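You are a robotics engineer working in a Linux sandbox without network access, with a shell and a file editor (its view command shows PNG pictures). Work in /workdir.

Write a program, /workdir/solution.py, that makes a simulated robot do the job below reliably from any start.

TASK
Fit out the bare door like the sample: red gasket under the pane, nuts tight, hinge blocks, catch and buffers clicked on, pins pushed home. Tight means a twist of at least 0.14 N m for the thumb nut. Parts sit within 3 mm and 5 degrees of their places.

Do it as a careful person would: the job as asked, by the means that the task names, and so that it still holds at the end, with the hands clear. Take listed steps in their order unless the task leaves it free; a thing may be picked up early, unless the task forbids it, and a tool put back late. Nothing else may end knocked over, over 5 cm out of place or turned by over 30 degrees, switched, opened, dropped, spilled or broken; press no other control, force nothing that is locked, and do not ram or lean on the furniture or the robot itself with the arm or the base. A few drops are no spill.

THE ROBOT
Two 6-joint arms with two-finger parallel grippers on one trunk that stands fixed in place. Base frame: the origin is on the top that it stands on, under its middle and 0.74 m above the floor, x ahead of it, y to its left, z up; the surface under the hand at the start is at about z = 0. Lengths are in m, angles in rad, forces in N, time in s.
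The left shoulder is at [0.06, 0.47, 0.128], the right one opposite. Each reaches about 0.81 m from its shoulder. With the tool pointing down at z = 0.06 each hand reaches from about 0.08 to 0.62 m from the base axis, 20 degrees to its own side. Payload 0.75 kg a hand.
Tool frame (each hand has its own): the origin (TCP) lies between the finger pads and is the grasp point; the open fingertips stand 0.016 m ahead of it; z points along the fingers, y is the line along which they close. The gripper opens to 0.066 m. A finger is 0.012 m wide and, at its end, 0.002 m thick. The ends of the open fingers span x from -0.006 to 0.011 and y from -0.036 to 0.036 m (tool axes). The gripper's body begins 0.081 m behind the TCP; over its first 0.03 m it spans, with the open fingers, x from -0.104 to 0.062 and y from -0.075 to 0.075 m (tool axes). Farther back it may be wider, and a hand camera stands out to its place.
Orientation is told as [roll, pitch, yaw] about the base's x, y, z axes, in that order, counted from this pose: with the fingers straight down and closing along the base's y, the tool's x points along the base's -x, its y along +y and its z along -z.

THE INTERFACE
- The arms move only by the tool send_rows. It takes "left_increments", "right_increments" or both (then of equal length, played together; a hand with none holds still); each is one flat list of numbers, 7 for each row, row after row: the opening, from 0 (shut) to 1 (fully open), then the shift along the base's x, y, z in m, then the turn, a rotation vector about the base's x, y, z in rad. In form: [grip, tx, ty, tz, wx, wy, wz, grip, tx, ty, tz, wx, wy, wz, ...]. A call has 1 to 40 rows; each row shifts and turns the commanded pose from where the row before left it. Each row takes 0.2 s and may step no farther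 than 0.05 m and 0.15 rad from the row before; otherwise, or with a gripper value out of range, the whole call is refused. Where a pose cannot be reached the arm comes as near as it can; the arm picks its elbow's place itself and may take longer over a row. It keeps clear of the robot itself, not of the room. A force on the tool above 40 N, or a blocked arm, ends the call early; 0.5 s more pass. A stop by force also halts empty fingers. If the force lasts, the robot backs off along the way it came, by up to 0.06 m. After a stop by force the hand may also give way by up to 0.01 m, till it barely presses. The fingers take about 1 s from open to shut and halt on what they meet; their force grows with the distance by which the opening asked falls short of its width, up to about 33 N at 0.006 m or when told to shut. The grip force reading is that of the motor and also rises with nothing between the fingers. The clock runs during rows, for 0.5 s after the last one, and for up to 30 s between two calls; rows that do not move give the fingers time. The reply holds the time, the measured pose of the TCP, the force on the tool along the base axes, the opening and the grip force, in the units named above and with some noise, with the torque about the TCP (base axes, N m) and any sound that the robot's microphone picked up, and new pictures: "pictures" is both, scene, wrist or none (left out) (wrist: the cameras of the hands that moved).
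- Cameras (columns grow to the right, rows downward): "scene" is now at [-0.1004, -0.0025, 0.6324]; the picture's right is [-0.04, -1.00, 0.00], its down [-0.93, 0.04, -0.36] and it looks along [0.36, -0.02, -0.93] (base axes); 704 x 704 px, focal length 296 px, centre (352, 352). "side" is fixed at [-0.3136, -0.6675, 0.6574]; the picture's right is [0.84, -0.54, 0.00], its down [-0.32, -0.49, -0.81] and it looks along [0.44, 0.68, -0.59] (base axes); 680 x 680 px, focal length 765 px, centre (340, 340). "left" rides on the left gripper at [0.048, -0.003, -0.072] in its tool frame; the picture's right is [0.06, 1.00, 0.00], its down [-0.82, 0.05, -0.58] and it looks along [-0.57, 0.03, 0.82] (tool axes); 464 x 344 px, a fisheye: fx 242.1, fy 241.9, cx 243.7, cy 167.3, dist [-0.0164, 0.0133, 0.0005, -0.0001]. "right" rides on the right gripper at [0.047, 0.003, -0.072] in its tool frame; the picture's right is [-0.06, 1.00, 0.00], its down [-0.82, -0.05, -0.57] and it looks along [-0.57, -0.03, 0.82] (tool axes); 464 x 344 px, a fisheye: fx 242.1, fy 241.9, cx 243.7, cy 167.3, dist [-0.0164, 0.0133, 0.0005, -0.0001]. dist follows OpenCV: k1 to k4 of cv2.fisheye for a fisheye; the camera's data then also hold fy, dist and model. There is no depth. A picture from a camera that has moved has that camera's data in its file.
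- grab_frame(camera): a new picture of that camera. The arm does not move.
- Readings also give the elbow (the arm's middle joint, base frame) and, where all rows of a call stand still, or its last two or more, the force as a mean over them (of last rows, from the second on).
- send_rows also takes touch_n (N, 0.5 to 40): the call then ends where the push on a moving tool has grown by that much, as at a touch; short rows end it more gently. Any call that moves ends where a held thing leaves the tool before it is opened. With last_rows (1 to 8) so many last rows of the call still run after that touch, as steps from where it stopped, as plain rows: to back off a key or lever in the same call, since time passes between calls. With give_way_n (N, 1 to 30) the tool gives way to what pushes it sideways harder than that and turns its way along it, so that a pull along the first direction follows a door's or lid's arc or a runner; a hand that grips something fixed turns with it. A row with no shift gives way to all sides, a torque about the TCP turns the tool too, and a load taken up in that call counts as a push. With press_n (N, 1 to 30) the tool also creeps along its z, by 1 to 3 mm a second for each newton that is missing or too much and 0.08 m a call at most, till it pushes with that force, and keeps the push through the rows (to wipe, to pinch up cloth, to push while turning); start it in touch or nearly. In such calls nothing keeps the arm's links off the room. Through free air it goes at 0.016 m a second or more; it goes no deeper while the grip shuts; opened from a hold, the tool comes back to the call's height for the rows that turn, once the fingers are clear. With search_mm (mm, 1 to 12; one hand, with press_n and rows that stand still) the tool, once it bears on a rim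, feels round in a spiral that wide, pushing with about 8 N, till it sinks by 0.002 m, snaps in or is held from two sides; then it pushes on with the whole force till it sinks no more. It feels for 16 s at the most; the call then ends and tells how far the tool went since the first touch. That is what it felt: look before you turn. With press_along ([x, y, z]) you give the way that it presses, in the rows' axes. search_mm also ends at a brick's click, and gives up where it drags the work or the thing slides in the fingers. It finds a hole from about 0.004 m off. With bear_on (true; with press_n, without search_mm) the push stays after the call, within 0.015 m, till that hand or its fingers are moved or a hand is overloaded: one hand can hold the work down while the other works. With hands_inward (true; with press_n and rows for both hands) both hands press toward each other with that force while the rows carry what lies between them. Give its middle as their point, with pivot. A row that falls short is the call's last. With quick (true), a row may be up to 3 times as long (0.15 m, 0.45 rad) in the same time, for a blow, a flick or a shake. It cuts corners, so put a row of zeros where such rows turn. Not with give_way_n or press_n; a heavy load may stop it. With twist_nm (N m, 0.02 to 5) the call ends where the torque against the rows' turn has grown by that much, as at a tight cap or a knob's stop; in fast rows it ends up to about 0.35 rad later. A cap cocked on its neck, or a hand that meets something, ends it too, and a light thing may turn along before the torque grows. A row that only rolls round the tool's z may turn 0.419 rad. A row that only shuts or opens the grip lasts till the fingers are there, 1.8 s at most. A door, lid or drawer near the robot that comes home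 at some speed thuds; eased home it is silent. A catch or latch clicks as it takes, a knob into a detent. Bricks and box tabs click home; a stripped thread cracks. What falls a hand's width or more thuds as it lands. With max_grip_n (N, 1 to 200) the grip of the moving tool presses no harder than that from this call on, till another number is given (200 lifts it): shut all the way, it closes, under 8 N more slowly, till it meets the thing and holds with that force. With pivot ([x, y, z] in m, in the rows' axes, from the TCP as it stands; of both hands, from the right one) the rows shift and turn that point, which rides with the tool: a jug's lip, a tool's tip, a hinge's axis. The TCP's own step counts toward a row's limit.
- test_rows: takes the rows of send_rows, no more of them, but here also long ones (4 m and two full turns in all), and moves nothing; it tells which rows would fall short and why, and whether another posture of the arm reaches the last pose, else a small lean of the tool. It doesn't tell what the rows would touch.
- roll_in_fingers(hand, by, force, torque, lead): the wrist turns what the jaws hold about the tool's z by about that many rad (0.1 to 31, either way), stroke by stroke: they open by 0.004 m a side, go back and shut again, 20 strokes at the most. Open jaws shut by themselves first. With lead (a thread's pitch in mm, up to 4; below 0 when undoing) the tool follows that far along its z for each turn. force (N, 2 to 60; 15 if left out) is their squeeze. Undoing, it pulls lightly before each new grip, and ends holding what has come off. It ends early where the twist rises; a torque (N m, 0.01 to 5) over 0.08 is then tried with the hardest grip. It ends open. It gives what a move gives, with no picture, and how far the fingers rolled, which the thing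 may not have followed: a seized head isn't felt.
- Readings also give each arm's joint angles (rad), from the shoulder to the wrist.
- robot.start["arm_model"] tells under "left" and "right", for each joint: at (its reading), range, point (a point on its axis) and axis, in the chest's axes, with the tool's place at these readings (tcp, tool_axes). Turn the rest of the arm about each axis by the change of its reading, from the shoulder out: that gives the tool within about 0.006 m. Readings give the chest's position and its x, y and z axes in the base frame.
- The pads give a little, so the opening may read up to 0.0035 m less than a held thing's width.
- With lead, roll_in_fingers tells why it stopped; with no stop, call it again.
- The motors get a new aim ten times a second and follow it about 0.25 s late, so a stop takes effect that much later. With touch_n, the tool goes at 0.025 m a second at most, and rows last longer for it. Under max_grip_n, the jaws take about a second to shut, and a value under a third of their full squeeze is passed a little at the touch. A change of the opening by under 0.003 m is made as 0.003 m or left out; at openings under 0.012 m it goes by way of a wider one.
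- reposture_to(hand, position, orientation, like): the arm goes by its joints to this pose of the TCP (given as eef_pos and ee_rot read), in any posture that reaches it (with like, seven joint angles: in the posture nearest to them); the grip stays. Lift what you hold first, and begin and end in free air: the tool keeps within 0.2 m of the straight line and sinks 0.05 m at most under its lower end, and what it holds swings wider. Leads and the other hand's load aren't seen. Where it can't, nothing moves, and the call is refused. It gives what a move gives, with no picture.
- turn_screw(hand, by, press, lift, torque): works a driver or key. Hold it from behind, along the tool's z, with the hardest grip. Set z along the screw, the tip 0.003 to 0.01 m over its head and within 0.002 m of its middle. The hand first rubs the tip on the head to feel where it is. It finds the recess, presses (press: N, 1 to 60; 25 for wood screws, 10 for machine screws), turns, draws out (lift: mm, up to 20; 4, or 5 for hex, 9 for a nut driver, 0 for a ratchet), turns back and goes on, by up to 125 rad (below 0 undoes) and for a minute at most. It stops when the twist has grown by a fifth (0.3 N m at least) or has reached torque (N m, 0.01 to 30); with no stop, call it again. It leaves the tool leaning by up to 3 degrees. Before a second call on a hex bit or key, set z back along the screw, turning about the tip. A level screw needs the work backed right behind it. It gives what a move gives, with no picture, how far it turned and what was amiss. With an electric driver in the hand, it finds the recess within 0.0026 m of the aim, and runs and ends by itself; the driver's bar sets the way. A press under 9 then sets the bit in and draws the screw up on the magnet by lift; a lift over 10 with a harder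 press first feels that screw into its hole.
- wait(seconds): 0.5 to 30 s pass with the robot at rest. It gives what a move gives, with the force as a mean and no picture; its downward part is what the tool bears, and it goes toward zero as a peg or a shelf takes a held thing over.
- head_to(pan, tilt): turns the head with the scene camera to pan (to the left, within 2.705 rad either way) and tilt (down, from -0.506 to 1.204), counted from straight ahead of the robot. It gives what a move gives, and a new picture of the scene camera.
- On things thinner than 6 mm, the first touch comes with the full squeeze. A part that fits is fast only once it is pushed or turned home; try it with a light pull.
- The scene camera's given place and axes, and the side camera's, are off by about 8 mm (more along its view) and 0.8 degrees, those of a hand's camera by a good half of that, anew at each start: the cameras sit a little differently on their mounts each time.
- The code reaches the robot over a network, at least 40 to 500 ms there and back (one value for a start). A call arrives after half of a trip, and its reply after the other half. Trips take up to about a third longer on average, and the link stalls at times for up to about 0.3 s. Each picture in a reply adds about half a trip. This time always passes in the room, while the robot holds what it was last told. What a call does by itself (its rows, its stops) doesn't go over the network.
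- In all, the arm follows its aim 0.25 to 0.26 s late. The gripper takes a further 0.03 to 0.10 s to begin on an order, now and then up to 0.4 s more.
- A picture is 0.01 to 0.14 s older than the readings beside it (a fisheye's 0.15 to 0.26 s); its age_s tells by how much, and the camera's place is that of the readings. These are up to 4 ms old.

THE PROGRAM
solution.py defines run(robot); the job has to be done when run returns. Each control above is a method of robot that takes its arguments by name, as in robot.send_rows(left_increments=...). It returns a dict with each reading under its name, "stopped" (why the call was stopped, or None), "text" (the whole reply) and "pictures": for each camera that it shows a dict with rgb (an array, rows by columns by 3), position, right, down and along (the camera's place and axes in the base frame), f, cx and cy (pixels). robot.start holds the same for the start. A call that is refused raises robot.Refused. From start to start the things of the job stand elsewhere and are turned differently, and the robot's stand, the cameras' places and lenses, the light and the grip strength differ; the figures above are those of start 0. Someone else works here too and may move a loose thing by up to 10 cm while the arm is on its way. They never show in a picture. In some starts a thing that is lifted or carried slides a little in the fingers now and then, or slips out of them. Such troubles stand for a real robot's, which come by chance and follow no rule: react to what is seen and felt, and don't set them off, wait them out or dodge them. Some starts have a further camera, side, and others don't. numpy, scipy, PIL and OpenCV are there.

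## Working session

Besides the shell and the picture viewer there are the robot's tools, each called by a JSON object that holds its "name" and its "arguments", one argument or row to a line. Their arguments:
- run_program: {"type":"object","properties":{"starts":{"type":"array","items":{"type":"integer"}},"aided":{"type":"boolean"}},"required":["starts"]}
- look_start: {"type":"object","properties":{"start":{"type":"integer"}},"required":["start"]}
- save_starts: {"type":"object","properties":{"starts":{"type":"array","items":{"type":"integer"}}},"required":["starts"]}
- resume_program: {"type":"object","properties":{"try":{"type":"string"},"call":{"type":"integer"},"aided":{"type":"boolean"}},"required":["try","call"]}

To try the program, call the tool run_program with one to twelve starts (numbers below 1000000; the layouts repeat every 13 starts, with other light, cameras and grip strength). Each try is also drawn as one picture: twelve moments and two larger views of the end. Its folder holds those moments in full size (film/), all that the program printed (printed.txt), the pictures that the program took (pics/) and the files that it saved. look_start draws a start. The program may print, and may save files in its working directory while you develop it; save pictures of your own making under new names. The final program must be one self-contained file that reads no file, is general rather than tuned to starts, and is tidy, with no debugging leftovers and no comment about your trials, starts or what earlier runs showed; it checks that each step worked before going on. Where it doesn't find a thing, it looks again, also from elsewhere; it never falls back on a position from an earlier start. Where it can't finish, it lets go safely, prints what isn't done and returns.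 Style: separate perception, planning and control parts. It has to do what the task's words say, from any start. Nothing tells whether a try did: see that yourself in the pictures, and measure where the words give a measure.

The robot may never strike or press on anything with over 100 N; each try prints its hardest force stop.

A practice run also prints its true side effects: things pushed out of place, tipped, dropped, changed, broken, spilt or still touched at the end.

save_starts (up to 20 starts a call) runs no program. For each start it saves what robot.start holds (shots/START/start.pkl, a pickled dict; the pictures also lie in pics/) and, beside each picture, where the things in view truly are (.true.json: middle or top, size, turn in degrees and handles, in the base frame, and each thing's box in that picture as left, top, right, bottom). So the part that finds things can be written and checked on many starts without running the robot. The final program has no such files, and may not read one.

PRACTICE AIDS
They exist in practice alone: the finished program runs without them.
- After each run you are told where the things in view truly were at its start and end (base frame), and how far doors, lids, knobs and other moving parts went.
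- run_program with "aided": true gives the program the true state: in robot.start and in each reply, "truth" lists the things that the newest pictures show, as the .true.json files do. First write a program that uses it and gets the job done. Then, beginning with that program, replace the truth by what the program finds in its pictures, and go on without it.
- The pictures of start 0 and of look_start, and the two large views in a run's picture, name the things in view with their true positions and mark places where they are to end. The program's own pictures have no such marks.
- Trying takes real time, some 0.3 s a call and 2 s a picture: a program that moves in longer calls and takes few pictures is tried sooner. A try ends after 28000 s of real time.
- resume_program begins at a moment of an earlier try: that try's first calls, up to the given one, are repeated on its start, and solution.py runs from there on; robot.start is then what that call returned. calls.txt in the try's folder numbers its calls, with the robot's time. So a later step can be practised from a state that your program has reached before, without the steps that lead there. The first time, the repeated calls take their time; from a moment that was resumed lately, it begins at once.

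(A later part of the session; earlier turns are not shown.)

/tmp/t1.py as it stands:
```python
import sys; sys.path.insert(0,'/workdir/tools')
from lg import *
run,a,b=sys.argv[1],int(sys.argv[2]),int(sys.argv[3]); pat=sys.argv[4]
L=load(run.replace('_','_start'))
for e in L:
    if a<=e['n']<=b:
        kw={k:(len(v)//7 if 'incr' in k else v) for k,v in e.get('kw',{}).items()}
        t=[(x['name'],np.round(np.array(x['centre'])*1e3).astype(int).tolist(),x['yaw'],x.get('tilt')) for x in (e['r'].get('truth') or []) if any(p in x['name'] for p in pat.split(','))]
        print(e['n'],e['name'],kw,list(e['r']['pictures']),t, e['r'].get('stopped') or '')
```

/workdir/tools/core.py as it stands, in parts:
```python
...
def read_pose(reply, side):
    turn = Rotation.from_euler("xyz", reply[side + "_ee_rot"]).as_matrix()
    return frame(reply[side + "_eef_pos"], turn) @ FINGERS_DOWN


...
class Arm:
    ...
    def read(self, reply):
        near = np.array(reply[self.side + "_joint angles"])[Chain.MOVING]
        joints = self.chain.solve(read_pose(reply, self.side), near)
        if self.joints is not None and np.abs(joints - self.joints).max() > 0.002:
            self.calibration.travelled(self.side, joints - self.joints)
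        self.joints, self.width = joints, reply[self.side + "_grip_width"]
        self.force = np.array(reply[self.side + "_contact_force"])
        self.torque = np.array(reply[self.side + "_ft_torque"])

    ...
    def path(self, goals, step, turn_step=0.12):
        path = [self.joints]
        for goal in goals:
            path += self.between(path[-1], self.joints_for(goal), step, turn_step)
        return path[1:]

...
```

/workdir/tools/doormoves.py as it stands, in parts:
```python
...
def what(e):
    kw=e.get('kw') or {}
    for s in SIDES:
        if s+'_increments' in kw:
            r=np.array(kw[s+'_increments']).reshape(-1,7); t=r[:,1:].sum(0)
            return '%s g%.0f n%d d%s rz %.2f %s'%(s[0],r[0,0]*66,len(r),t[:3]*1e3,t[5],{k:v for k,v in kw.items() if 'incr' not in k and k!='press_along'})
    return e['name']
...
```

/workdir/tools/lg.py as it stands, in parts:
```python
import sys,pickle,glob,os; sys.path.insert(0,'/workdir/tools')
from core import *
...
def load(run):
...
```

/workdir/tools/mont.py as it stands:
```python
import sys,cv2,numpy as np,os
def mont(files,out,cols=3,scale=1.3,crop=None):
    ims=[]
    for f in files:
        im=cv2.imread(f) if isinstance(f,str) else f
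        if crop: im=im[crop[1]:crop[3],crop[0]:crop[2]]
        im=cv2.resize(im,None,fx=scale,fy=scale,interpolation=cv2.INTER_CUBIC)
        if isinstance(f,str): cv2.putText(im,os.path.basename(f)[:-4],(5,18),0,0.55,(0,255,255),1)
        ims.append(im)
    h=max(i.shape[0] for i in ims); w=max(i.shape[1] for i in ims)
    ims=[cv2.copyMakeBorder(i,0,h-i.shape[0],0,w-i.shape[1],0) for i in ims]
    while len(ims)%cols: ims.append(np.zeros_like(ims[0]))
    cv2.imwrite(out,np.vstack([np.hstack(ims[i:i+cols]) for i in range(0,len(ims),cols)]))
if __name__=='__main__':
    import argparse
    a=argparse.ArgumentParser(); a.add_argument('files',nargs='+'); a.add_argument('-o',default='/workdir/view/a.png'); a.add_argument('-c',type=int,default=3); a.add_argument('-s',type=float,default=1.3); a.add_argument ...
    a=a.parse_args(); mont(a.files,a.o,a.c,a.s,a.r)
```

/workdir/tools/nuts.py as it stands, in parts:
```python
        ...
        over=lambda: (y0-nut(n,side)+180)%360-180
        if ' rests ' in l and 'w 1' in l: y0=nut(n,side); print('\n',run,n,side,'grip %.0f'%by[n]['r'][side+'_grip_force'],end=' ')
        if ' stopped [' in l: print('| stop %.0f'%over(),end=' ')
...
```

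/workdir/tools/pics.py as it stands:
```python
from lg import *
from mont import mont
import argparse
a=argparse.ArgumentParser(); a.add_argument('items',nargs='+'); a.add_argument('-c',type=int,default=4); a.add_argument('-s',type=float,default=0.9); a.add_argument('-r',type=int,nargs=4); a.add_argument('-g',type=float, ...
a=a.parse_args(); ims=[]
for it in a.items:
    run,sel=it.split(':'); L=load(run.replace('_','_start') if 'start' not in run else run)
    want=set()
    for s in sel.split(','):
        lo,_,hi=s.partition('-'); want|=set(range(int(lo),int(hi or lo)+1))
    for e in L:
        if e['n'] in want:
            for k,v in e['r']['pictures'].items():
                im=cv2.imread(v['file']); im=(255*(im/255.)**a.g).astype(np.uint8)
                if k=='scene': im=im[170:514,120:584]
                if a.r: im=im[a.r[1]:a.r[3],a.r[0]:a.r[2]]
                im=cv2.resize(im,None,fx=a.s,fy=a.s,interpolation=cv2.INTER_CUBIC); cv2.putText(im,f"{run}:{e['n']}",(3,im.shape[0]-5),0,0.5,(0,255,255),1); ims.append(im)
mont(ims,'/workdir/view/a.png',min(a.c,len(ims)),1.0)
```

```bash
cd /workdir; sed -n 26,75p runs/018_start43/notes.txt | cut -c1-200; ./py /tmp/t1.py 018_43 50 78 "gasket" | cut -c1-200; ./py tools/pics.py 018_43:51,55-77 -s 0.9 -c 4
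```

```text
[45 113s]   locate gasket wood sur 0 share 1.00 64/64 66/66 30/30 [-0.2  0.3  0.0  0.0  0.0 -3.2]
[46 113s]   grasp turn 180 lean 0.0 crowd 0.02 1
[47 116s]   locate gasket wood sur 1 share 1.00 61/61 63/63 30/30 [-0.2  0.2  0.0  0.0  0.0  0.9]
[50 120s]   gripped w 34.2 miss [  0.6  -0.5   1.8  -0.2 -13.0  -9.2] F [ 1.0 -1.2  1.2]
[51 122s]   held | sur 1 share 0.99 [ 0.3  0.2  0.2 -4.8 -0.6 -6.7] | sur 1 share 0.99 [ 1.1  0.2  0.8 -4.7  2.6 -6.8] w 34.1
[52 122s] PLACE left gasket at (0, 0) mm on the door
[54 129s]   > send_rows STOP:stopped in row 20 (left hand): the held thing left the tool; the commanded pose is now the measured one stopped in row 20 (left hand): the held thing left the tool; the co
[54 129s] TROUBLE the left hand was stopped: stopped in row 20 (left hand): the held thing left the tool; the commanded pose is now the measured one
[55 130s]   held | NONE  | sur 18 share 0.22 [  1.7   0.5   1.7  -2.3 517.5  -6.6] w 32.5
[56 130s] PLACE left gasket at (0, 0) mm on the door
[58 133s]   door ok sur 1 share 0.97 6/7 46/47 44/45 [-0.4 -0.0 -0.3 -0.9  1.4  0.5]
[58 133s]   held | NONE  | NONE  w 32.5
[58 133s] TROUBLE the gasket has left the hand
[59 135s] TAKE left gasket [ 160.0   54.0    0.0]
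[61 137s]   locate gasket mat sur 2 share 0.34 26/62 0/5 30/66 0/30 [ -4.3   1.0   0.0   0.0   0.0 -90.4]
[63 140s] TROUBLE the gasket is not where it was seen
[67 154s]   locate gasket steel sur 1 share 1.00 68/68 30/30 68/68 30/30 [  1.5   2.3   0.0   0.0   0.0 -20.3]
[68 160s] TAKE left gasket [ 169.6  115.6    2.0]
[70 166s]   locate gasket steel sur 0 share 1.01 64/64 1/0 66/66 30/30 [ 0.0 -0.2  0.0  0.0  0.0  1.7]
[71 166s]   grasp turn 180 lean 0.0 crowd 0.00 1
[72 170s]   locate gasket steel sur 0 share 0.96 57/60 59/62 30/30 [ 0.4 -0.1  0.0  0.0  0.0  2.8]
[75 174s]   gripped w 50.8 miss [-0.7 -1.0  0.5 -9.2  3.0 -8.7] F [-1.6 -0.3  4.6]
[76 176s]   > send_rows STOP:stopped in row 4 (left hand): the held thing left the tool; the commanded pose is now the measured one stopped in row 4 (left hand): the held thing left the tool; the comm
[76 176s] TROUBLE the left hand was stopped: stopped in row 4 (left hand): the held thing left the tool; the commanded pose is now the measured one
[77 178s]   held | NONE  | sur 26 share 0.53 [ -1.6  -0.2 -10.5   0.3   0.1 -21.5] w 32.5
[78 178s] PLACE left gasket at (0, 0) mm on the door
[80 182s]   door ok sur 0 share 1.00 53/54 46/46 44/43 [-0.3  0.0 -0.2  0.2 -0.2  0.5]
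[80 182s]   held | NONE  | NONE  w 32.5
[80 182s] TROUBLE the gasket has left the hand
[81 184s] TAKE left gasket [ 161.1   55.4    0.0]
[83 185s]   locate gasket mat sur 4 share 0.37 27/61 0/4 32/66 0/30 [  -5.5    1.4    0.0    0.0    0.0 -128.8]
[85 189s] TROUBLE the gasket is not where it was seen
[89 202s]   locate gasket steel sur 0 share 1.00 68/68 30/30 68/68 30/30 [ 0.5  1.2  0.0  0.0  0.0  7.4]
[90 209s] TAKE left gasket [ 169.7  114.3    2.0]
[92 215s]   locate gasket steel sur 0 share 1.00 62/62 65/65 30/30 [ 0.3  0.2  0.0  0.0  0.0 -1.2]
[93 215s]   grasp turn 180 lean 0.0 crowd 0.00 1
[94 218s]   locate gasket steel sur 0 share 0.96 58/61 60/63 30/30 [ 0.2  0.1 -0.0  0.0  0.0  0.9]
[97 222s]   gripped w 50.8 miss [ 0.1 -1.9  0.2 -8.9 -0.1 -4.5] F [-0.3  2.4  2.2]
[98 224s]   > send_rows STOP:stopped in row 4 (left hand): the held thing left the tool; the commanded pose is now the measured one stopped in row 4 (left hand): the held thing left the tool; the comm
[98 224s] TROUBLE the left hand was stopped: stopped in row 4 (left hand): the held thing left the tool; the commanded pose is now the measured one
[99 226s]   held | sur 8 share 0.23 [-0.0  0.5 -0.2 -0.2  1.0  4.9] | sur 13 share 0.56 [-0.9 -0.5 -9.3  0.5 19.3 -2.9] w 32.5
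[100 226s] PLACE left gasket at (0, 0) mm on the door
[102 229s]   door ok sur 0 share 0.99 53/53 46/47 44/44 [-0.1  0.0  0.2  1.5  0.4  0.3]
[102 229s]   held | NONE  | NONE  w 32.5
[102 229s] TROUBLE the gasket has left the hand
[103 231s] TAKE left gasket [ 159.5   53.1    0.0]
[105 233s]   locate gasket mat sur 3 share 0.36 26/61 0/2 31/66 0/30 [  -4.2    1.1    0.0    0.0    0.0 -115.5]
[107 236s] TROUBLE the gasket is not where it was seen
[111 250s]   locate gasket steel sur 0 share 1.00 68/68 30/30 68/68 30/30 [  0.9   1.4   0.0   0.0   0.0 -18.6]
[112 256s] TAKE left gasket [ 170.1  113.5    2.0]
50 send_rows {'left_increments': 1} [] [('window gasket', [230, 344, 18], -115.0, 0)] 
51 send_rows {'left_increments': 5, 'pictures': 'wrist'} ['left'] [('window gasket', [232, 343, 73], -115.0, 1)] 
52 test_rows {'left_increments': 14} [] [('window gasket', [232, 343, 73], -115.0, 1)] 
53 test_rows {'left_increments': 14} [] [('window gasket', [232, 343, 74], -115.0, 1)] 
54 send_rows {'left_increments': 22, 'pictures': 'wrist'} ['left'] [('window gasket', [162, 117, 4], -103.0, 0)] stopped in row 20 (left hand): the held thing left the tool; the commanded pose is now 
55 send_rows {'left_increments': 4, 'pictures': 'wrist'} ['left'] [('window gasket', [162, 117, 4], -103.0, 0)] 
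56 test_rows {'left_increments': 7} [] [('window gasket', [162, 117, 4], -103.0, 0)] 
57 test_rows {'left_increments': 7} [] [('window gasket', [162, 117, 4], -103.0, 0)] 
58 send_rows {'left_increments': 4, 'pictures': 'wrist'} ['left'] [('window gasket', [162, 117, 4], -103.0, 0)] 
59 send_rows {'left_increments': 3} [] [('window gasket', [162, 117, 4], -103.0, 0)] 
60 test_rows {'left_increments': 8} [] [('window gasket', [162, 117, 4], -103.0, 0)] 
61 send_rows {'left_increments': 3, 'pictures': 'wrist'} ['left'] [('window gasket', [162, 117, 4], -103.0, 0)] 
62 test_rows {'left_increments': 8} [] [('window gasket', [162, 117, 4], -103.0, 0)] 
63 send_rows {'left_increments': 6, 'pictures': 'wrist'} ['left'] [('window gasket', [162, 117, 4], -103.0, 0)] 
64 send_rows {'left_increments': 22} [] [('window gasket', [162, 117, 4], -103.0, 0)] 
65 grab_frame {'camera': 'scene'} ['scene'] [('window gasket', [162, 117, 4], -103.0, 0)] 
66 test_rows {'right_increments': 21} [] [('window gasket', [162, 117, 4], -103.0, 0)] 
67 send_rows {'right_increments': 23, 'pictures': 'wrist'} ['right'] [('window gasket', [162, 117, 4], -103.0, 0)] 
68 send_rows {'right_increments': 23} [] [('window gasket', [162, 117, 4], -103.0, 0)] 
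69 test_rows {'left_increments': 21} [] [('window gasket', [162, 117, 4], -103.0, 0)] 
70 send_rows {'left_increments': 23, 'pictures': 'wrist'} ['left'] [('window gasket', [162, 117, 4], -103.0, 0)] 
71 test_rows {'left_increments': 7} [] [('window gasket', [162, 117, 4], -103.0, 0)] 
72 send_rows {'left_increments': 5, 'pictures': 'wrist'} ['left'] [('window gasket', [162, 117, 4], -103.0, 0)] 
73 send_rows {'left_increments': 3} [] [('window gasket', [162, 117, 4], -103.0, 0)] 
74 send_rows {'left_increments': 3} [] [('window gasket', [162, 117, 4], -103.0, 0)] 
75 send_rows {'left_increments': 1} [] [('window gasket', [162, 117, 4], -103.0, 0)] 
76 send_rows {'left_increments': 6, 'pictures': 'wrist'} ['left'] [('window gasket', [163, 116, 4], -105.0, 0)] stopped in row 4 (left hand): the held thing left the tool; the commanded pose is now th
77 send_rows {'left_increments': 5, 'pictures': 'wrist'} ['left'] [('window gasket', [163, 116, 4], -105.0, 0)] 
78 test_rows {'left_increments': 8} [] [('window gasket', [163, 116, 4], -105.0, 0)] 
```

View /workdir/view/a.png

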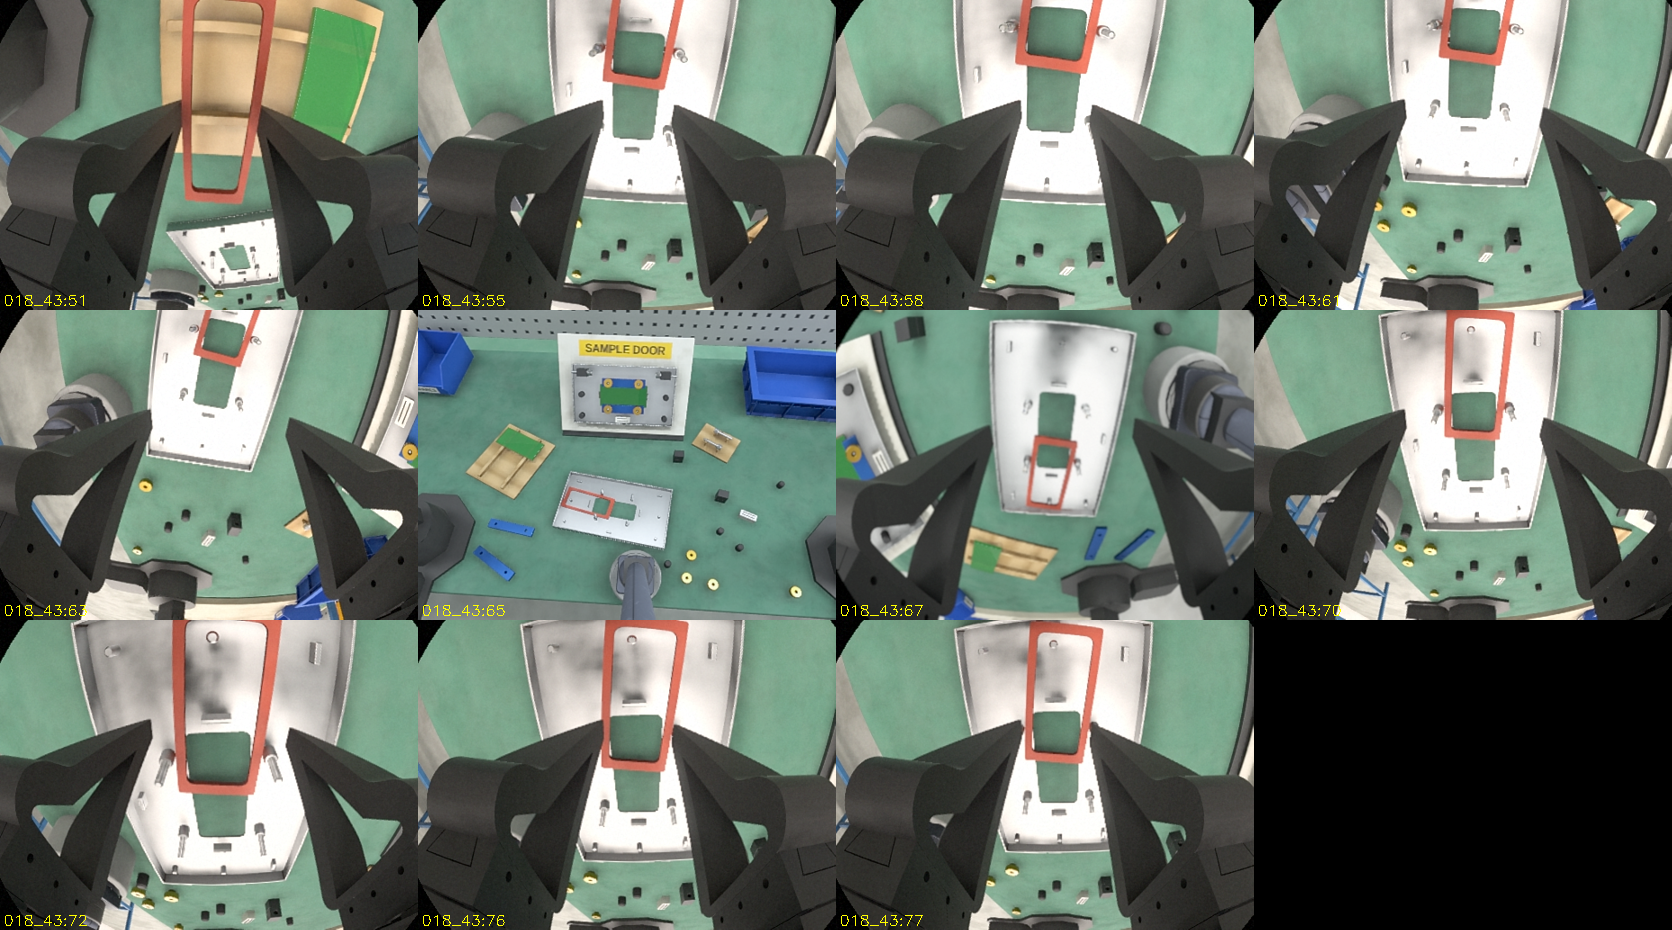

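```bash
cd /workdir; cat > /tmp/t5.py <<'EOF'
import sys; sys.path.insert(0,'/workdir/tools')
from lg import *
run,side=sys.argv[1],sys.argv[2]
L=load(run.replace('_','_start'))
want=set()
for s in sys.argv[3].split(','):
    lo,_,hi=s.partition('-'); want|=set(range(int(lo),int(hi or lo)+1))
for e in L:
    r=e['r']
    if e['n'] in want and side+'_eef_pos' in r:
        rows=np.array(e['kw'].get(side+'_increments',[0]*7)).reshape(-1,7)
        g=[(np.round(np.array(x['centre'])*1e3).astype(int).tolist(),x['yaw'],x['tilt']) for x in (r.get('truth') or []) if sys.argv[4] in x['name']]
        print(e['n'],'t %.1f'%r['t'],'g%.0f n%d'%(rows[0,0]*66,len(rows)),'pos',np.array(r[side+'_eef_pos'])*1e3,'F',np.array(r[side+'_contact_force']),'w %.1f gf %.1f'%(r[side+'_grip_width']*1e3,r[side+'_grip_force']),g,(r['stopped'] or '')[:70], r.get('heard') or '')
EOF
./py /tmp/t5.py 018_43 left 48-55,73-77,95-98 gasket; ./py - <<'EOF'
import sys; sys.path.insert(0,'/workdir/tools')
from lg import *
L=load('018_start43')
for e in L:
    if e['n'] in (50,75): print(e['r']['text'][:900]); print()
EOF
```

```text
48 t 117.2 g66 n3 pos [ 233.2  343.8   38.0] F [ 0.5 -1.4  1.8] w 65.5 gf 0.1 [([231, 344, 18], -115.0, 0)]  
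49 t 118.9 g66 n4 pos [ 232.2  343.7   31.1] F [-0.3 -1.0  2.4] w 65.5 gf 0.0 [([231, 344, 18], -115.0, 0)]  
50 t 120.4 g33 n1 pos [ 231.7  344.2   30.7] F [ 1.0 -1.2  1.2] w 34.2 gf 5.7 [([230, 344, 18], -115.0, 0)]  
51 t 122.3 g33 n5 pos [ 234.2  343.2   85.7] F [-1.2 -0.4 -3.4] w 34.1 gf 5.4 [([232, 343, 73], -115.0, 1)]  
54 t 128.7 g33 n22 pos [ 160.1   70.9   79.0] F [ 0.8 -1.7  0.6] w 32.5 gf 0.1 [([162, 117, 4], -103.0, 0)] stopped in row 20 (left hand): the held thing left the tool; the comma 
55 t 130.5 g33 n4 pos [ 161.9   73.5   99.7] F [-0.4 -0.3 -3.5] w 32.5 gf 0.1 [([162, 117, 4], -103.0, 0)]  
73 t 171.4 g66 n3 pos [ 165.9  116.3   23.1] F [ 0.5 -0.8  2.2] w 65.5 gf 0.1 [([162, 117, 4], -103.0, 0)]  
74 t 172.9 g66 n3 pos [ 167.1  116.0   18.2] F [-0.4 -0.9  1.7] w 65.5 gf 0.1 [([162, 117, 4], -103.0, 0)]  
75 t 174.4 g33 n1 pos [ 167.8  117.4   17.3] F [-1.6 -0.3  4.6] w 50.8 gf 33.2 [([162, 117, 4], -103.0, 0)]  
76 t 176.5 g33 n6 pos [ 167.5  116.9   72.4] F [-0.7  1.7 -0.3] w 32.5 gf 0.0 [([163, 116, 4], -105.0, 0)] stopped in row 4 (left hand): the held thing left the tool; the comman 
77 t 178.5 g33 n5 pos [ 166.9  119.7   90.9] F [ 0.0  0.0 -1.7] w 32.5 gf 0.0 [([163, 116, 4], -105.0, 0)]  
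95 t 219.6 g66 n3 pos [ 167.3  115.0   21.9] F [ 1.1 -1.3  2.3] w 65.5 gf 0.1 [([163, 116, 4], -105.0, 0)]  
96 t 221.0 g66 n3 pos [ 167.1  115.6   18.5] F [ 0.1 -0.4  1.5] w 65.5 gf 0.0 [([163, 116, 4], -105.0, 0)]  
97 t 222.3 g33 n1 pos [ 167.1  117.4   17.8] F [-0.3  2.4  2.2] w 50.8 gf 32.5 [([162, 117, 4], -104.0, 0)]  
98 t 224.3 g33 n6 pos [ 167.0  116.5   71.6] F [-1.3  3.0 -0.8] w 32.5 gf 0.1 [([162, 115, 4], -104.0, 0)] stopped in row 4 (left hand): the held thing left the tool; the comman 
t: 120.4
left_eef_pos: [0.2317, 0.3442, 0.0307]
left_ee_rot: [-0.031, 0.035, -1.977]
left_contact_force: [1.0, -1.2, 1.2]
left_mean force: [0.11, -0.39, 1.2]
left_ft_torque: [0.07, 0.02, -0.09]
left_grip_width: 0.0342
left_grip_force: 5.7
left_joint angles: [0.658, -0.194, 0.0, 2.512, -0.037, 0.864, -1.297]
left_elbow: [0.061, 0.469, 0.434]
right_eef_pos: [0.2983, -0.6246, 0.2041]
right_ee_rot: [-0.002, 0.017, -0.475]
right_contact_force: [1.0, 0.5, 0.2]
right_mean force: [0.15, 0.23, 0.04]
right_ft_torque: [-0.02, 0.04, 0.0]
right_grip_width: 0.0
right_grip_force: 26.4
right_joint angles: [-0.572, -0.23, 0.0, 1.902, -0.003, 1.491, -0.099]
right_elbow: [0.051, -0.464, 0.4339]
left joints allow a turn about the tool's z of: [1.745, -4.363]
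chest position: [-0.0, 0.0, 0.1278]
chest axes: [[1.0, 0.0, 0.0], [0.0, 1.0, 0.0], [0.0, 0.0, 1.0]]
head pan, tilt: [0.061, 1.091]

t: 174.4
left_eef_pos: [0.1678, 0.1174, 0.0173]
left_ee_rot: [0.021, 0.05, -1.77]
left_contact_force: [-1.6, -0.3, 4.6]
left_mean force: [-0.89, -0.25, 3.03]
left_ft_torque: [-0.07, 0.04, -0.02]
left_grip_width: 0.0508
left_grip_force: 33.2
left_joint angles: [1.297, 0.276, 0.0, 1.955, -0.051, 0.948, -0.443]
left_elbow: [0.0982, 0.3361, 0.401]
right_eef_pos: [0.2969, -0.6167, 0.203]
right_ee_rot: [0.005, 0.026, -0.459]
right_contact_force: [-1.5, 1.3, -0.2]
right_mean force: [-1.58, 1.49, -0.56]
right_ft_torque: [-0.05, 0.08, 0.01]
right_grip_width: 0.066
right_grip_force: 0.1
right_joint angles: [-0.557, -0.243, 0.0, 1.916, 0.002, 1.494, -0.098]
right_elbow: [0.0478, -0.4629, 0.4339]
left joints allow a turn about the tool's z of: [2.618, -3.491]
chest position: [-0.0, 0.0, 0.1278]
chest axes: [[1.0, 0.0, 0.0], [0.0, 1.0, 0.0], [0.0, 0.0, 1.0]]
head pan, tilt: [0.061, 1.091]
```

```bash
cd /workdir; sed -n 26,140p runs/018_start53/notes.txt | cut -c1-170 | grep -v "> send_rows"; ./py /tmp/t5.py 018_53 left 49-53,60-64,102-112 gasket
```

```text
[44 99s]   locate gasket wood sur 0 share 1.01 65/65 9/8 66/66 30/30 [ 0.0 -0.4  0.0  0.0  0.0  0.8]
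[45 99s]   grasp turn 180 lean 0.0 crowd 0.00 1
[46 101s]   locate gasket wood sur 1 share 1.00 63/63 66/66 30/30 [-0.4 -0.7  0.0  0.0  0.0 -2.0]
[49 105s]   gripped w 34.3 miss [ 1.2 -0.9  0.4 -8.5 -2.3  1.2] F [ 0.3  0.3  3.1]
[50 106s]   held | sur 1 share 1.00 [ 0.5 -0.4  0.0 -3.6  0.8 -0.4] | sur 1 share 1.00 [ 1.5 -0.3  0.8 -3.4  4.7 -0.8] w 34.3
[51 106s] PLACE left gasket at (0, 0) mm on the door
[53 110s] TROUBLE the left hand was stopped: stopped in row 10 (left hand): the held thing left the tool; the commanded pose is now the measured one
[54 111s]   held | NONE  | NONE  w 33.0
[54 111s] TROUBLE the gasket has left the hand
[54 111s] TAKE left gasket [ 216.7  255.3    0.0]
[56 113s]   locate gasket mat sur 3 share 0.44 23/66 0/11 52/65 0/30 [ -4.5   0.4   0.0   0.0   0.0 100.4]
[58 115s]   locate gasket mat sur 3 share 1.01 55/55 60/59 30/30 [ -0.5   4.4   0.0   0.0   0.0 -14.2]
[59 115s]   grasp turn 180 lean 0.0 crowd 0.41 1
[60 118s]   locate gasket mat sur 4 share 0.62 9/61 66/66 23/30 [  2.1   0.2   0.0   0.0   0.0 -62.3]
[63 122s] TROUBLE the left hand was stopped: stopped in row 3 (left hand): the force on the tool passed its limit at 44 N (the readings are from after the stop); the comm
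[64 124s] TAKE left gasket [ 216.7  255.3    0.0]
[66 126s]   locate gasket mat sur 4 share 0.45 33/66 0/30 54/66 0/30 [ -4.3   0.4   0.0   0.0   0.0 106.0]
[68 128s]   locate gasket mat sur 3 share 0.97 50/55 61/60 30/30 [ -0.8   4.0   0.0   0.0   0.0 -22.5]
[69 128s]   grasp turn 180 lean 0.0 crowd 0.40 1
[70 132s]   locate gasket mat sur 3 share 0.68 12/61 64/64 29/30 [  1.2   0.3   0.0   0.0   0.0 -29.2]
[73 136s] TROUBLE the left hand was stopped: stopped in row 3 (left hand): the force on the tool passed its limit at 43 N (the readings are from after the stop); the comm
[74 138s] TAKE left gasket [ 216.7  255.3    0.0]
[76 139s]   locate gasket mat sur 4 share 0.46 33/66 0/30 55/66 0/30 [-4.5  0.5  0.0  0.0  0.0 99.5]
[78 142s]   locate gasket mat sur 3 share 0.99 54/55 60/60 30/30 [ -0.6   4.3   0.0   0.0   0.0 -17.1]
[79 142s]   grasp turn 180 lean 0.0 crowd 0.36 1
[80 145s]   locate gasket mat sur 3 share 0.54 60/60 12/61 10/30 [-1.0  1.7  0.0  0.0  0.0 40.0]
[83 149s] TROUBLE the left hand was stopped: stopped in row 4 (left hand): the force on the tool passed its limit at 44 N (the readings are from after the stop); the comm
[84 151s] TAKE left gasket [ 216.7  255.3    0.0]
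[86 153s]   locate gasket mat sur 5 share 0.54 40/66 0/16 56/66 0/30 [-3.8  0.4  0.0  0.0  0.0 95.1]
[87 153s]   grasp turn 180 lean 0.0 crowd 0.00 1
[88 155s]   locate gasket mat sur 2 share 0.40 50/63 13/64 0/30 [-0.2 -0.0  0.0  0.0  0.0 32.5]
[90 157s]   locate gasket mat sur 4 share 0.54 53/66 0/30 50/66 0/30 [ 0.2 -0.0  0.0  0.0  0.0  3.5]
[91 157s]   grasp turn 180 lean 0.0 crowd 0.00 1
[92 159s]   locate gasket mat sur 2 share 0.40 47/61 14/63 0/30 [-0.3 -0.0  0.0  0.0  0.0 28.7]
[94 161s]   locate gasket mat sur 3 share 0.62 46/64 0/4 55/66 0/30 [-0.1  0.0  0.0  0.0  0.0 -2.5]
[95 161s]   grasp turn 180 lean 0.0 crowd 0.00 1
[96 164s]   locate gasket mat sur 2 share 0.40 48/62 14/64 0/30 [-0.0 -0.0  0.0  0.0  0.0 29.5]
[98 166s]   locate gasket mat sur 3 share 0.62 49/65 0/8 55/66 0/30 [ 0.1  0.0  0.0  0.0  0.0 -2.4]
[99 166s]   grasp turn 180 lean 0.0 crowd 0.00 1
[100 168s]   locate gasket mat sur 2 share 0.40 49/63 14/65 0/30 [-0.1 -0.0  0.0  0.0  0.0 31.8]
[100 168s] TROUBLE the gasket cannot be made out
[103 175s] TAKE left gasket [ 211.0  275.4   16.0]
[105 181s]   locate gasket wood sur 5 share 0.72 54/63 59/65 0/30 [ 2.6 -0.3  0.0  0.0  0.0 23.7]
[106 181s]   grasp turn 180 lean 0.0 crowd 0.07 1
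[107 183s]   locate gasket wood sur 3 share 0.47 15/61 58/64 0/30 [ -0.4   0.2   0.0   0.0   0.0 -21.6]
[109 185s]   locate gasket wood sur 5 share 0.77 57/64 5/2 62/66 0/30 [-0.1  1.1  0.0  0.0  0.0  3.1]
[110 185s]   grasp turn 180 lean 0.0 crowd 0.00 1
[111 187s]   locate gasket wood sur 2 share 0.48 14/62 1/0 61/66 0/30 [ -0.2   0.5   0.0   0.0   0.0 -24.7]
[113 189s]   locate gasket wood sur 5 share 0.79 59/65 12/7 62/66 0/30 [-0.1 -0.1  0.0  0.0  0.0  0.4]
[114 189s]   grasp turn 180 lean 0.0 crowd 0.00 1
[115 191s]   locate gasket wood sur 2 share 0.48 16/60 59/65 0/30 [  0.2   0.2   0.0   0.0   0.0 -23.8]
[117 193s]   locate gasket mat sur 4 share 0.84 45/64 2/6 66/66 27/30 [ 0.2  0.7  0.0  0.0  0.0  3.7]
[118 193s]   grasp turn 180 lean 0.0 crowd 0.40 1
[119 196s]   locate gasket mat sur 3 share 0.54 63/63 13/64 9/30 [  0.0   2.4   0.0   0.0   0.0  39.8]
[121 198s] TROUBLE the left hand was stopped: stopped in row 2 (left hand): the force on the tool passed its limit at 40 N (the readings are from after the stop); the com
[122 200s] TAKE left gasket [ 211.0  275.4   16.0]
[124 202s]   locate gasket wood sur 6 share 0.76 57/63 2/0 62/66 0/30 [  2.3   0.1   0.0   0.0   0.0  21.8]
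[125 202s]   grasp turn 180 lean 0.0 crowd 0.02 1
[126 204s]   locate gasket wood sur 2 share 0.48 17/62 59/65 0/30 [  0.5   0.2   0.0   0.0   0.0 -17.6]
[128 206s]   locate gasket wood sur 5 share 0.81 59/65 22/15 62/66 0/30 [-0.1  0.1  0.0  0.0  0.0  1.8]
[129 206s]   grasp turn 180 lean 0.0 crowd 0.00 1
[130 208s]   locate gasket wood sur 3 share 0.47 15/60 57/63 0/30 [  0.7   0.1   0.0   0.0   0.0 -16.1]
[132 210s]   locate gasket wood sur 5 share 0.79 59/64 9/6 63/66 0/30 [ 0.5  0.1  0.0  0.0  0.0  1.5]
[133 210s]   grasp turn 180 lean 0.0 crowd 0.00 1
[134 212s]   locate gasket wood sur 2 share 0.50 18/61 59/64 0/30 [  0.3   0.3   0.0   0.0   0.0 -16.3]
[136 214s]   locate gasket wood sur 6 share 0.86 61/66 30/18 63/66 0/30 [-0.0 -0.3  0.0  0.0  0.0  3.6]
[137 214s]   grasp turn 180 lean 0.0 crowd 0.00 1
[138 216s]   locate gasket wood sur 3 share 0.53 21/62 1/0 61/66 0/30 [  0.5   1.2   0.0   0.0   0.0 -17.8]
[142 221s]   gripped w 50.7 miss [ 0.7 -1.7  1.6 -6.5 -0.8 -4.2] F [-0.3 -0.5  3.3]
[143 223s]   held | sur 2 share 0.33 [ 0.0 -1.1 -0.2  0.1 -1.3 12.8] | sur 10 share 1.00 [  5.5  -0.1  -9.4  -7.5 -61.0   6.1] w 34.3
[143 223s]   SLID
[144 223s] PLACE left gasket at (0, 0) mm on the door
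[146 227s]   door ok sur 42 share 0.94 54/54 47/52 46/51 [-1.1 -0.1  3.3  1.0 18.9  0.0]
[146 227s]   held | sur 13 share 1.03 [ 0.4  0.2 -0.7 -6.1  5.4 -2.3] | sur 4 share 0.99 [ -1.8  -0.0  -3.3 -11.2  -3.5  -1.8] w 34.3
[147 228s]   door ok sur 13 share 0.93 52/53 45/49 43/48 [-0.4 -0.6 -0.4  0.2  5.9  1.0]
[147 228s]   held | sur 2 share 1.01 [ 0.0 -0.0 -0.1 -5.6 -2.9 -0.1] | sur 2 share 1.01 [ -1.6  -0.1  -1.3  -6.9 -10.3   0.4] w 34.3
[150 232s]   gasket at [ 0.1 -0.2  5.9] F [-1.0  4.3  8.7]
[152 236s]   door ok sur 9 share 0.96 69/69 68/71 42/46 [-0.4  0.2  1.4 -0.7  6.6 -2.2]
[152 236s]   SEATED sur 9 share 1.00 65/65 62/62 30/30 [  3.2  -0.0   2.6 -10.8 -64.5  -0.9]
[153 240s]   door ok sur 3 share 0.96 33/40 58/62 70/70 75/75 [ 1.4 -0.2 -0.0  0.1  4.0  3.3]
[153 240s]   SEATED sur 10 share 0.95 52/52 30/30 2/2 64/68 13/17 [  3.1   0.7   2.7 -26.1 -63.4   6.7]
[153 240s] TROUBLE it does not lie in its place
[153 240s] TAKE left gasket [ 193.8   75.8    4.7]
[155 244s]   locate gasket steel sur 3 share 0.99 66/66 20/21 66/66 30/30 [-2.5 -0.9 -0.0 -0.0 -0.0 -6.9]
[156 244s]   grasp turn 0 lean 0.0 crowd 0.00 1
[157 246s]   locate gasket steel sur 6 share 0.97 61/64 59/61 30/30 [ 0.9 -1.5 -0.0  0.0 -0.0  1.3]
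[161 251s] TROUBLE the left hand was stopped: stopped in row 4 (left hand): the force on the tool passed its limit at 40 N (the readings are from after the stop); the com
[162 253s] TAKE left gasket [ 193.8   75.8    4.7]
[164 254s]   locate gasket steel sur 2 share 0.99 66/66 14/16 65/65 30/30 [-1.9 -0.1 -0.0 -0.0 -0.0 -6.8]
[165 254s]   grasp turn 0 lean 0.0 crowd 0.00 1
[166 256s]   locate gasket steel sur 10 share 0.96 63/66 59/63 30/30 [ 0.5 -2.4 -0.0  0.0 -0.0  2.9]
[171 262s] TROUBLE the left hand was stopped: stopped in row 3 (left hand): the force on the tool passed its limit at 40 N (the readings are from after the stop); the com
[171 262s] Traceback (most recent call last):
  File "solution.py", line 2206, in run
    job.fit(SEATS[i])
    ~~~~~~~^^^^^^^^^^
  File "solution.py", line 2116, in fit
    raise Trouble(f"the {seat} could not be fitted")
<run_path>.Trouble: the gasket at (0, 0) mm on the door could not be fitted

[171 262s] END
49 t 104.7 g33 n1 pos [ 233.9  343.0   31.9] F [ 0.3  0.3  3.1] w 34.3 gf 5.6 [([232, 345, 18], -91.0, 0)]  
50 t 106.3 g33 n5 pos [ 234.1  342.3   91.0] F [ 0.0  0.2 -3.0] w 34.3 gf 4.9 [([231, 343, 77], -92.0, 1)]  
53 t 109.7 g33 n21 pos [ 221.1  250.3   81.8] F [ 0.0 -1.9  0.6] w 33.0 gf 0.0 [([214, 278, 13], -94.0, 11)] stopped in row 10 (left hand): the held thing left the tool; the comma 
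60 t 118.4 g66 n7 pos [ 218.7  275.0   38.6] F [-0.5 -1.4  2.2] w 66.0 gf 0.1 [([214, 278, 13], -94.0, 11)]  
61 t 119.7 g66 n3 pos [ 219.0  275.3   22.2] F [-1.9  1.0 10.0] w 65.6 gf 0.1 [([214, 278, 13], -94.0, 11)]  
62 t 121.2 g66 n4 pos [ 219.8  275.1   21.8] F [-10.2   7.6  29.6] w 64.9 gf 0.2 [([214, 278, 12], -94.0, 10)]  
63 t 122.3 g66 n4 pos [ 220.0  274.8   22.1] F [-1.9  1.2  6.3] w 65.6 gf 0.1 [([214, 278, 12], -94.0, 9)] stopped in row 3 (left hand): the force on the tool passed its limit a 
64 t 124.4 g66 n7 pos [ 222.6  272.9  113.0] F [-0.4  0.6 -3.8] w 66.0 gf 0.1 [([214, 278, 12], -94.0, 9)]  
102 t 174.6 g66 n20 pos [ 301.5  625.4  193.5] F [-4.0 -2.1 -2.4] w 66.0 gf 0.1 [([214, 277, 12], -95.0, 10)]  
105 t 181.1 g66 n21 pos [ 218.6  269.3  105.0] F [-1.4  3.0 -0.2] w 66.0 gf 0.0 [([214, 277, 12], -95.0, 10)]  
107 t 183.4 g66 n4 pos [ 215.9  269.0   53.3] F [ 2.2 -0.8  3.0] w 66.0 gf 0.0 [([214, 277, 12], -95.0, 10)]  
109 t 185.1 g66 n4 pos [ 216.4  273.1  108.6] F [-1.4 -0.4 -2.7] w 66.0 gf 0.1 [([214, 277, 12], -95.0, 10)]  
111 t 187.4 g66 n4 pos [ 216.2  273.1   47.4] F [ 0.9 -0.1  1.7] w 66.0 gf 0.1 [([214, 277, 12], -95.0, 10)]  
```

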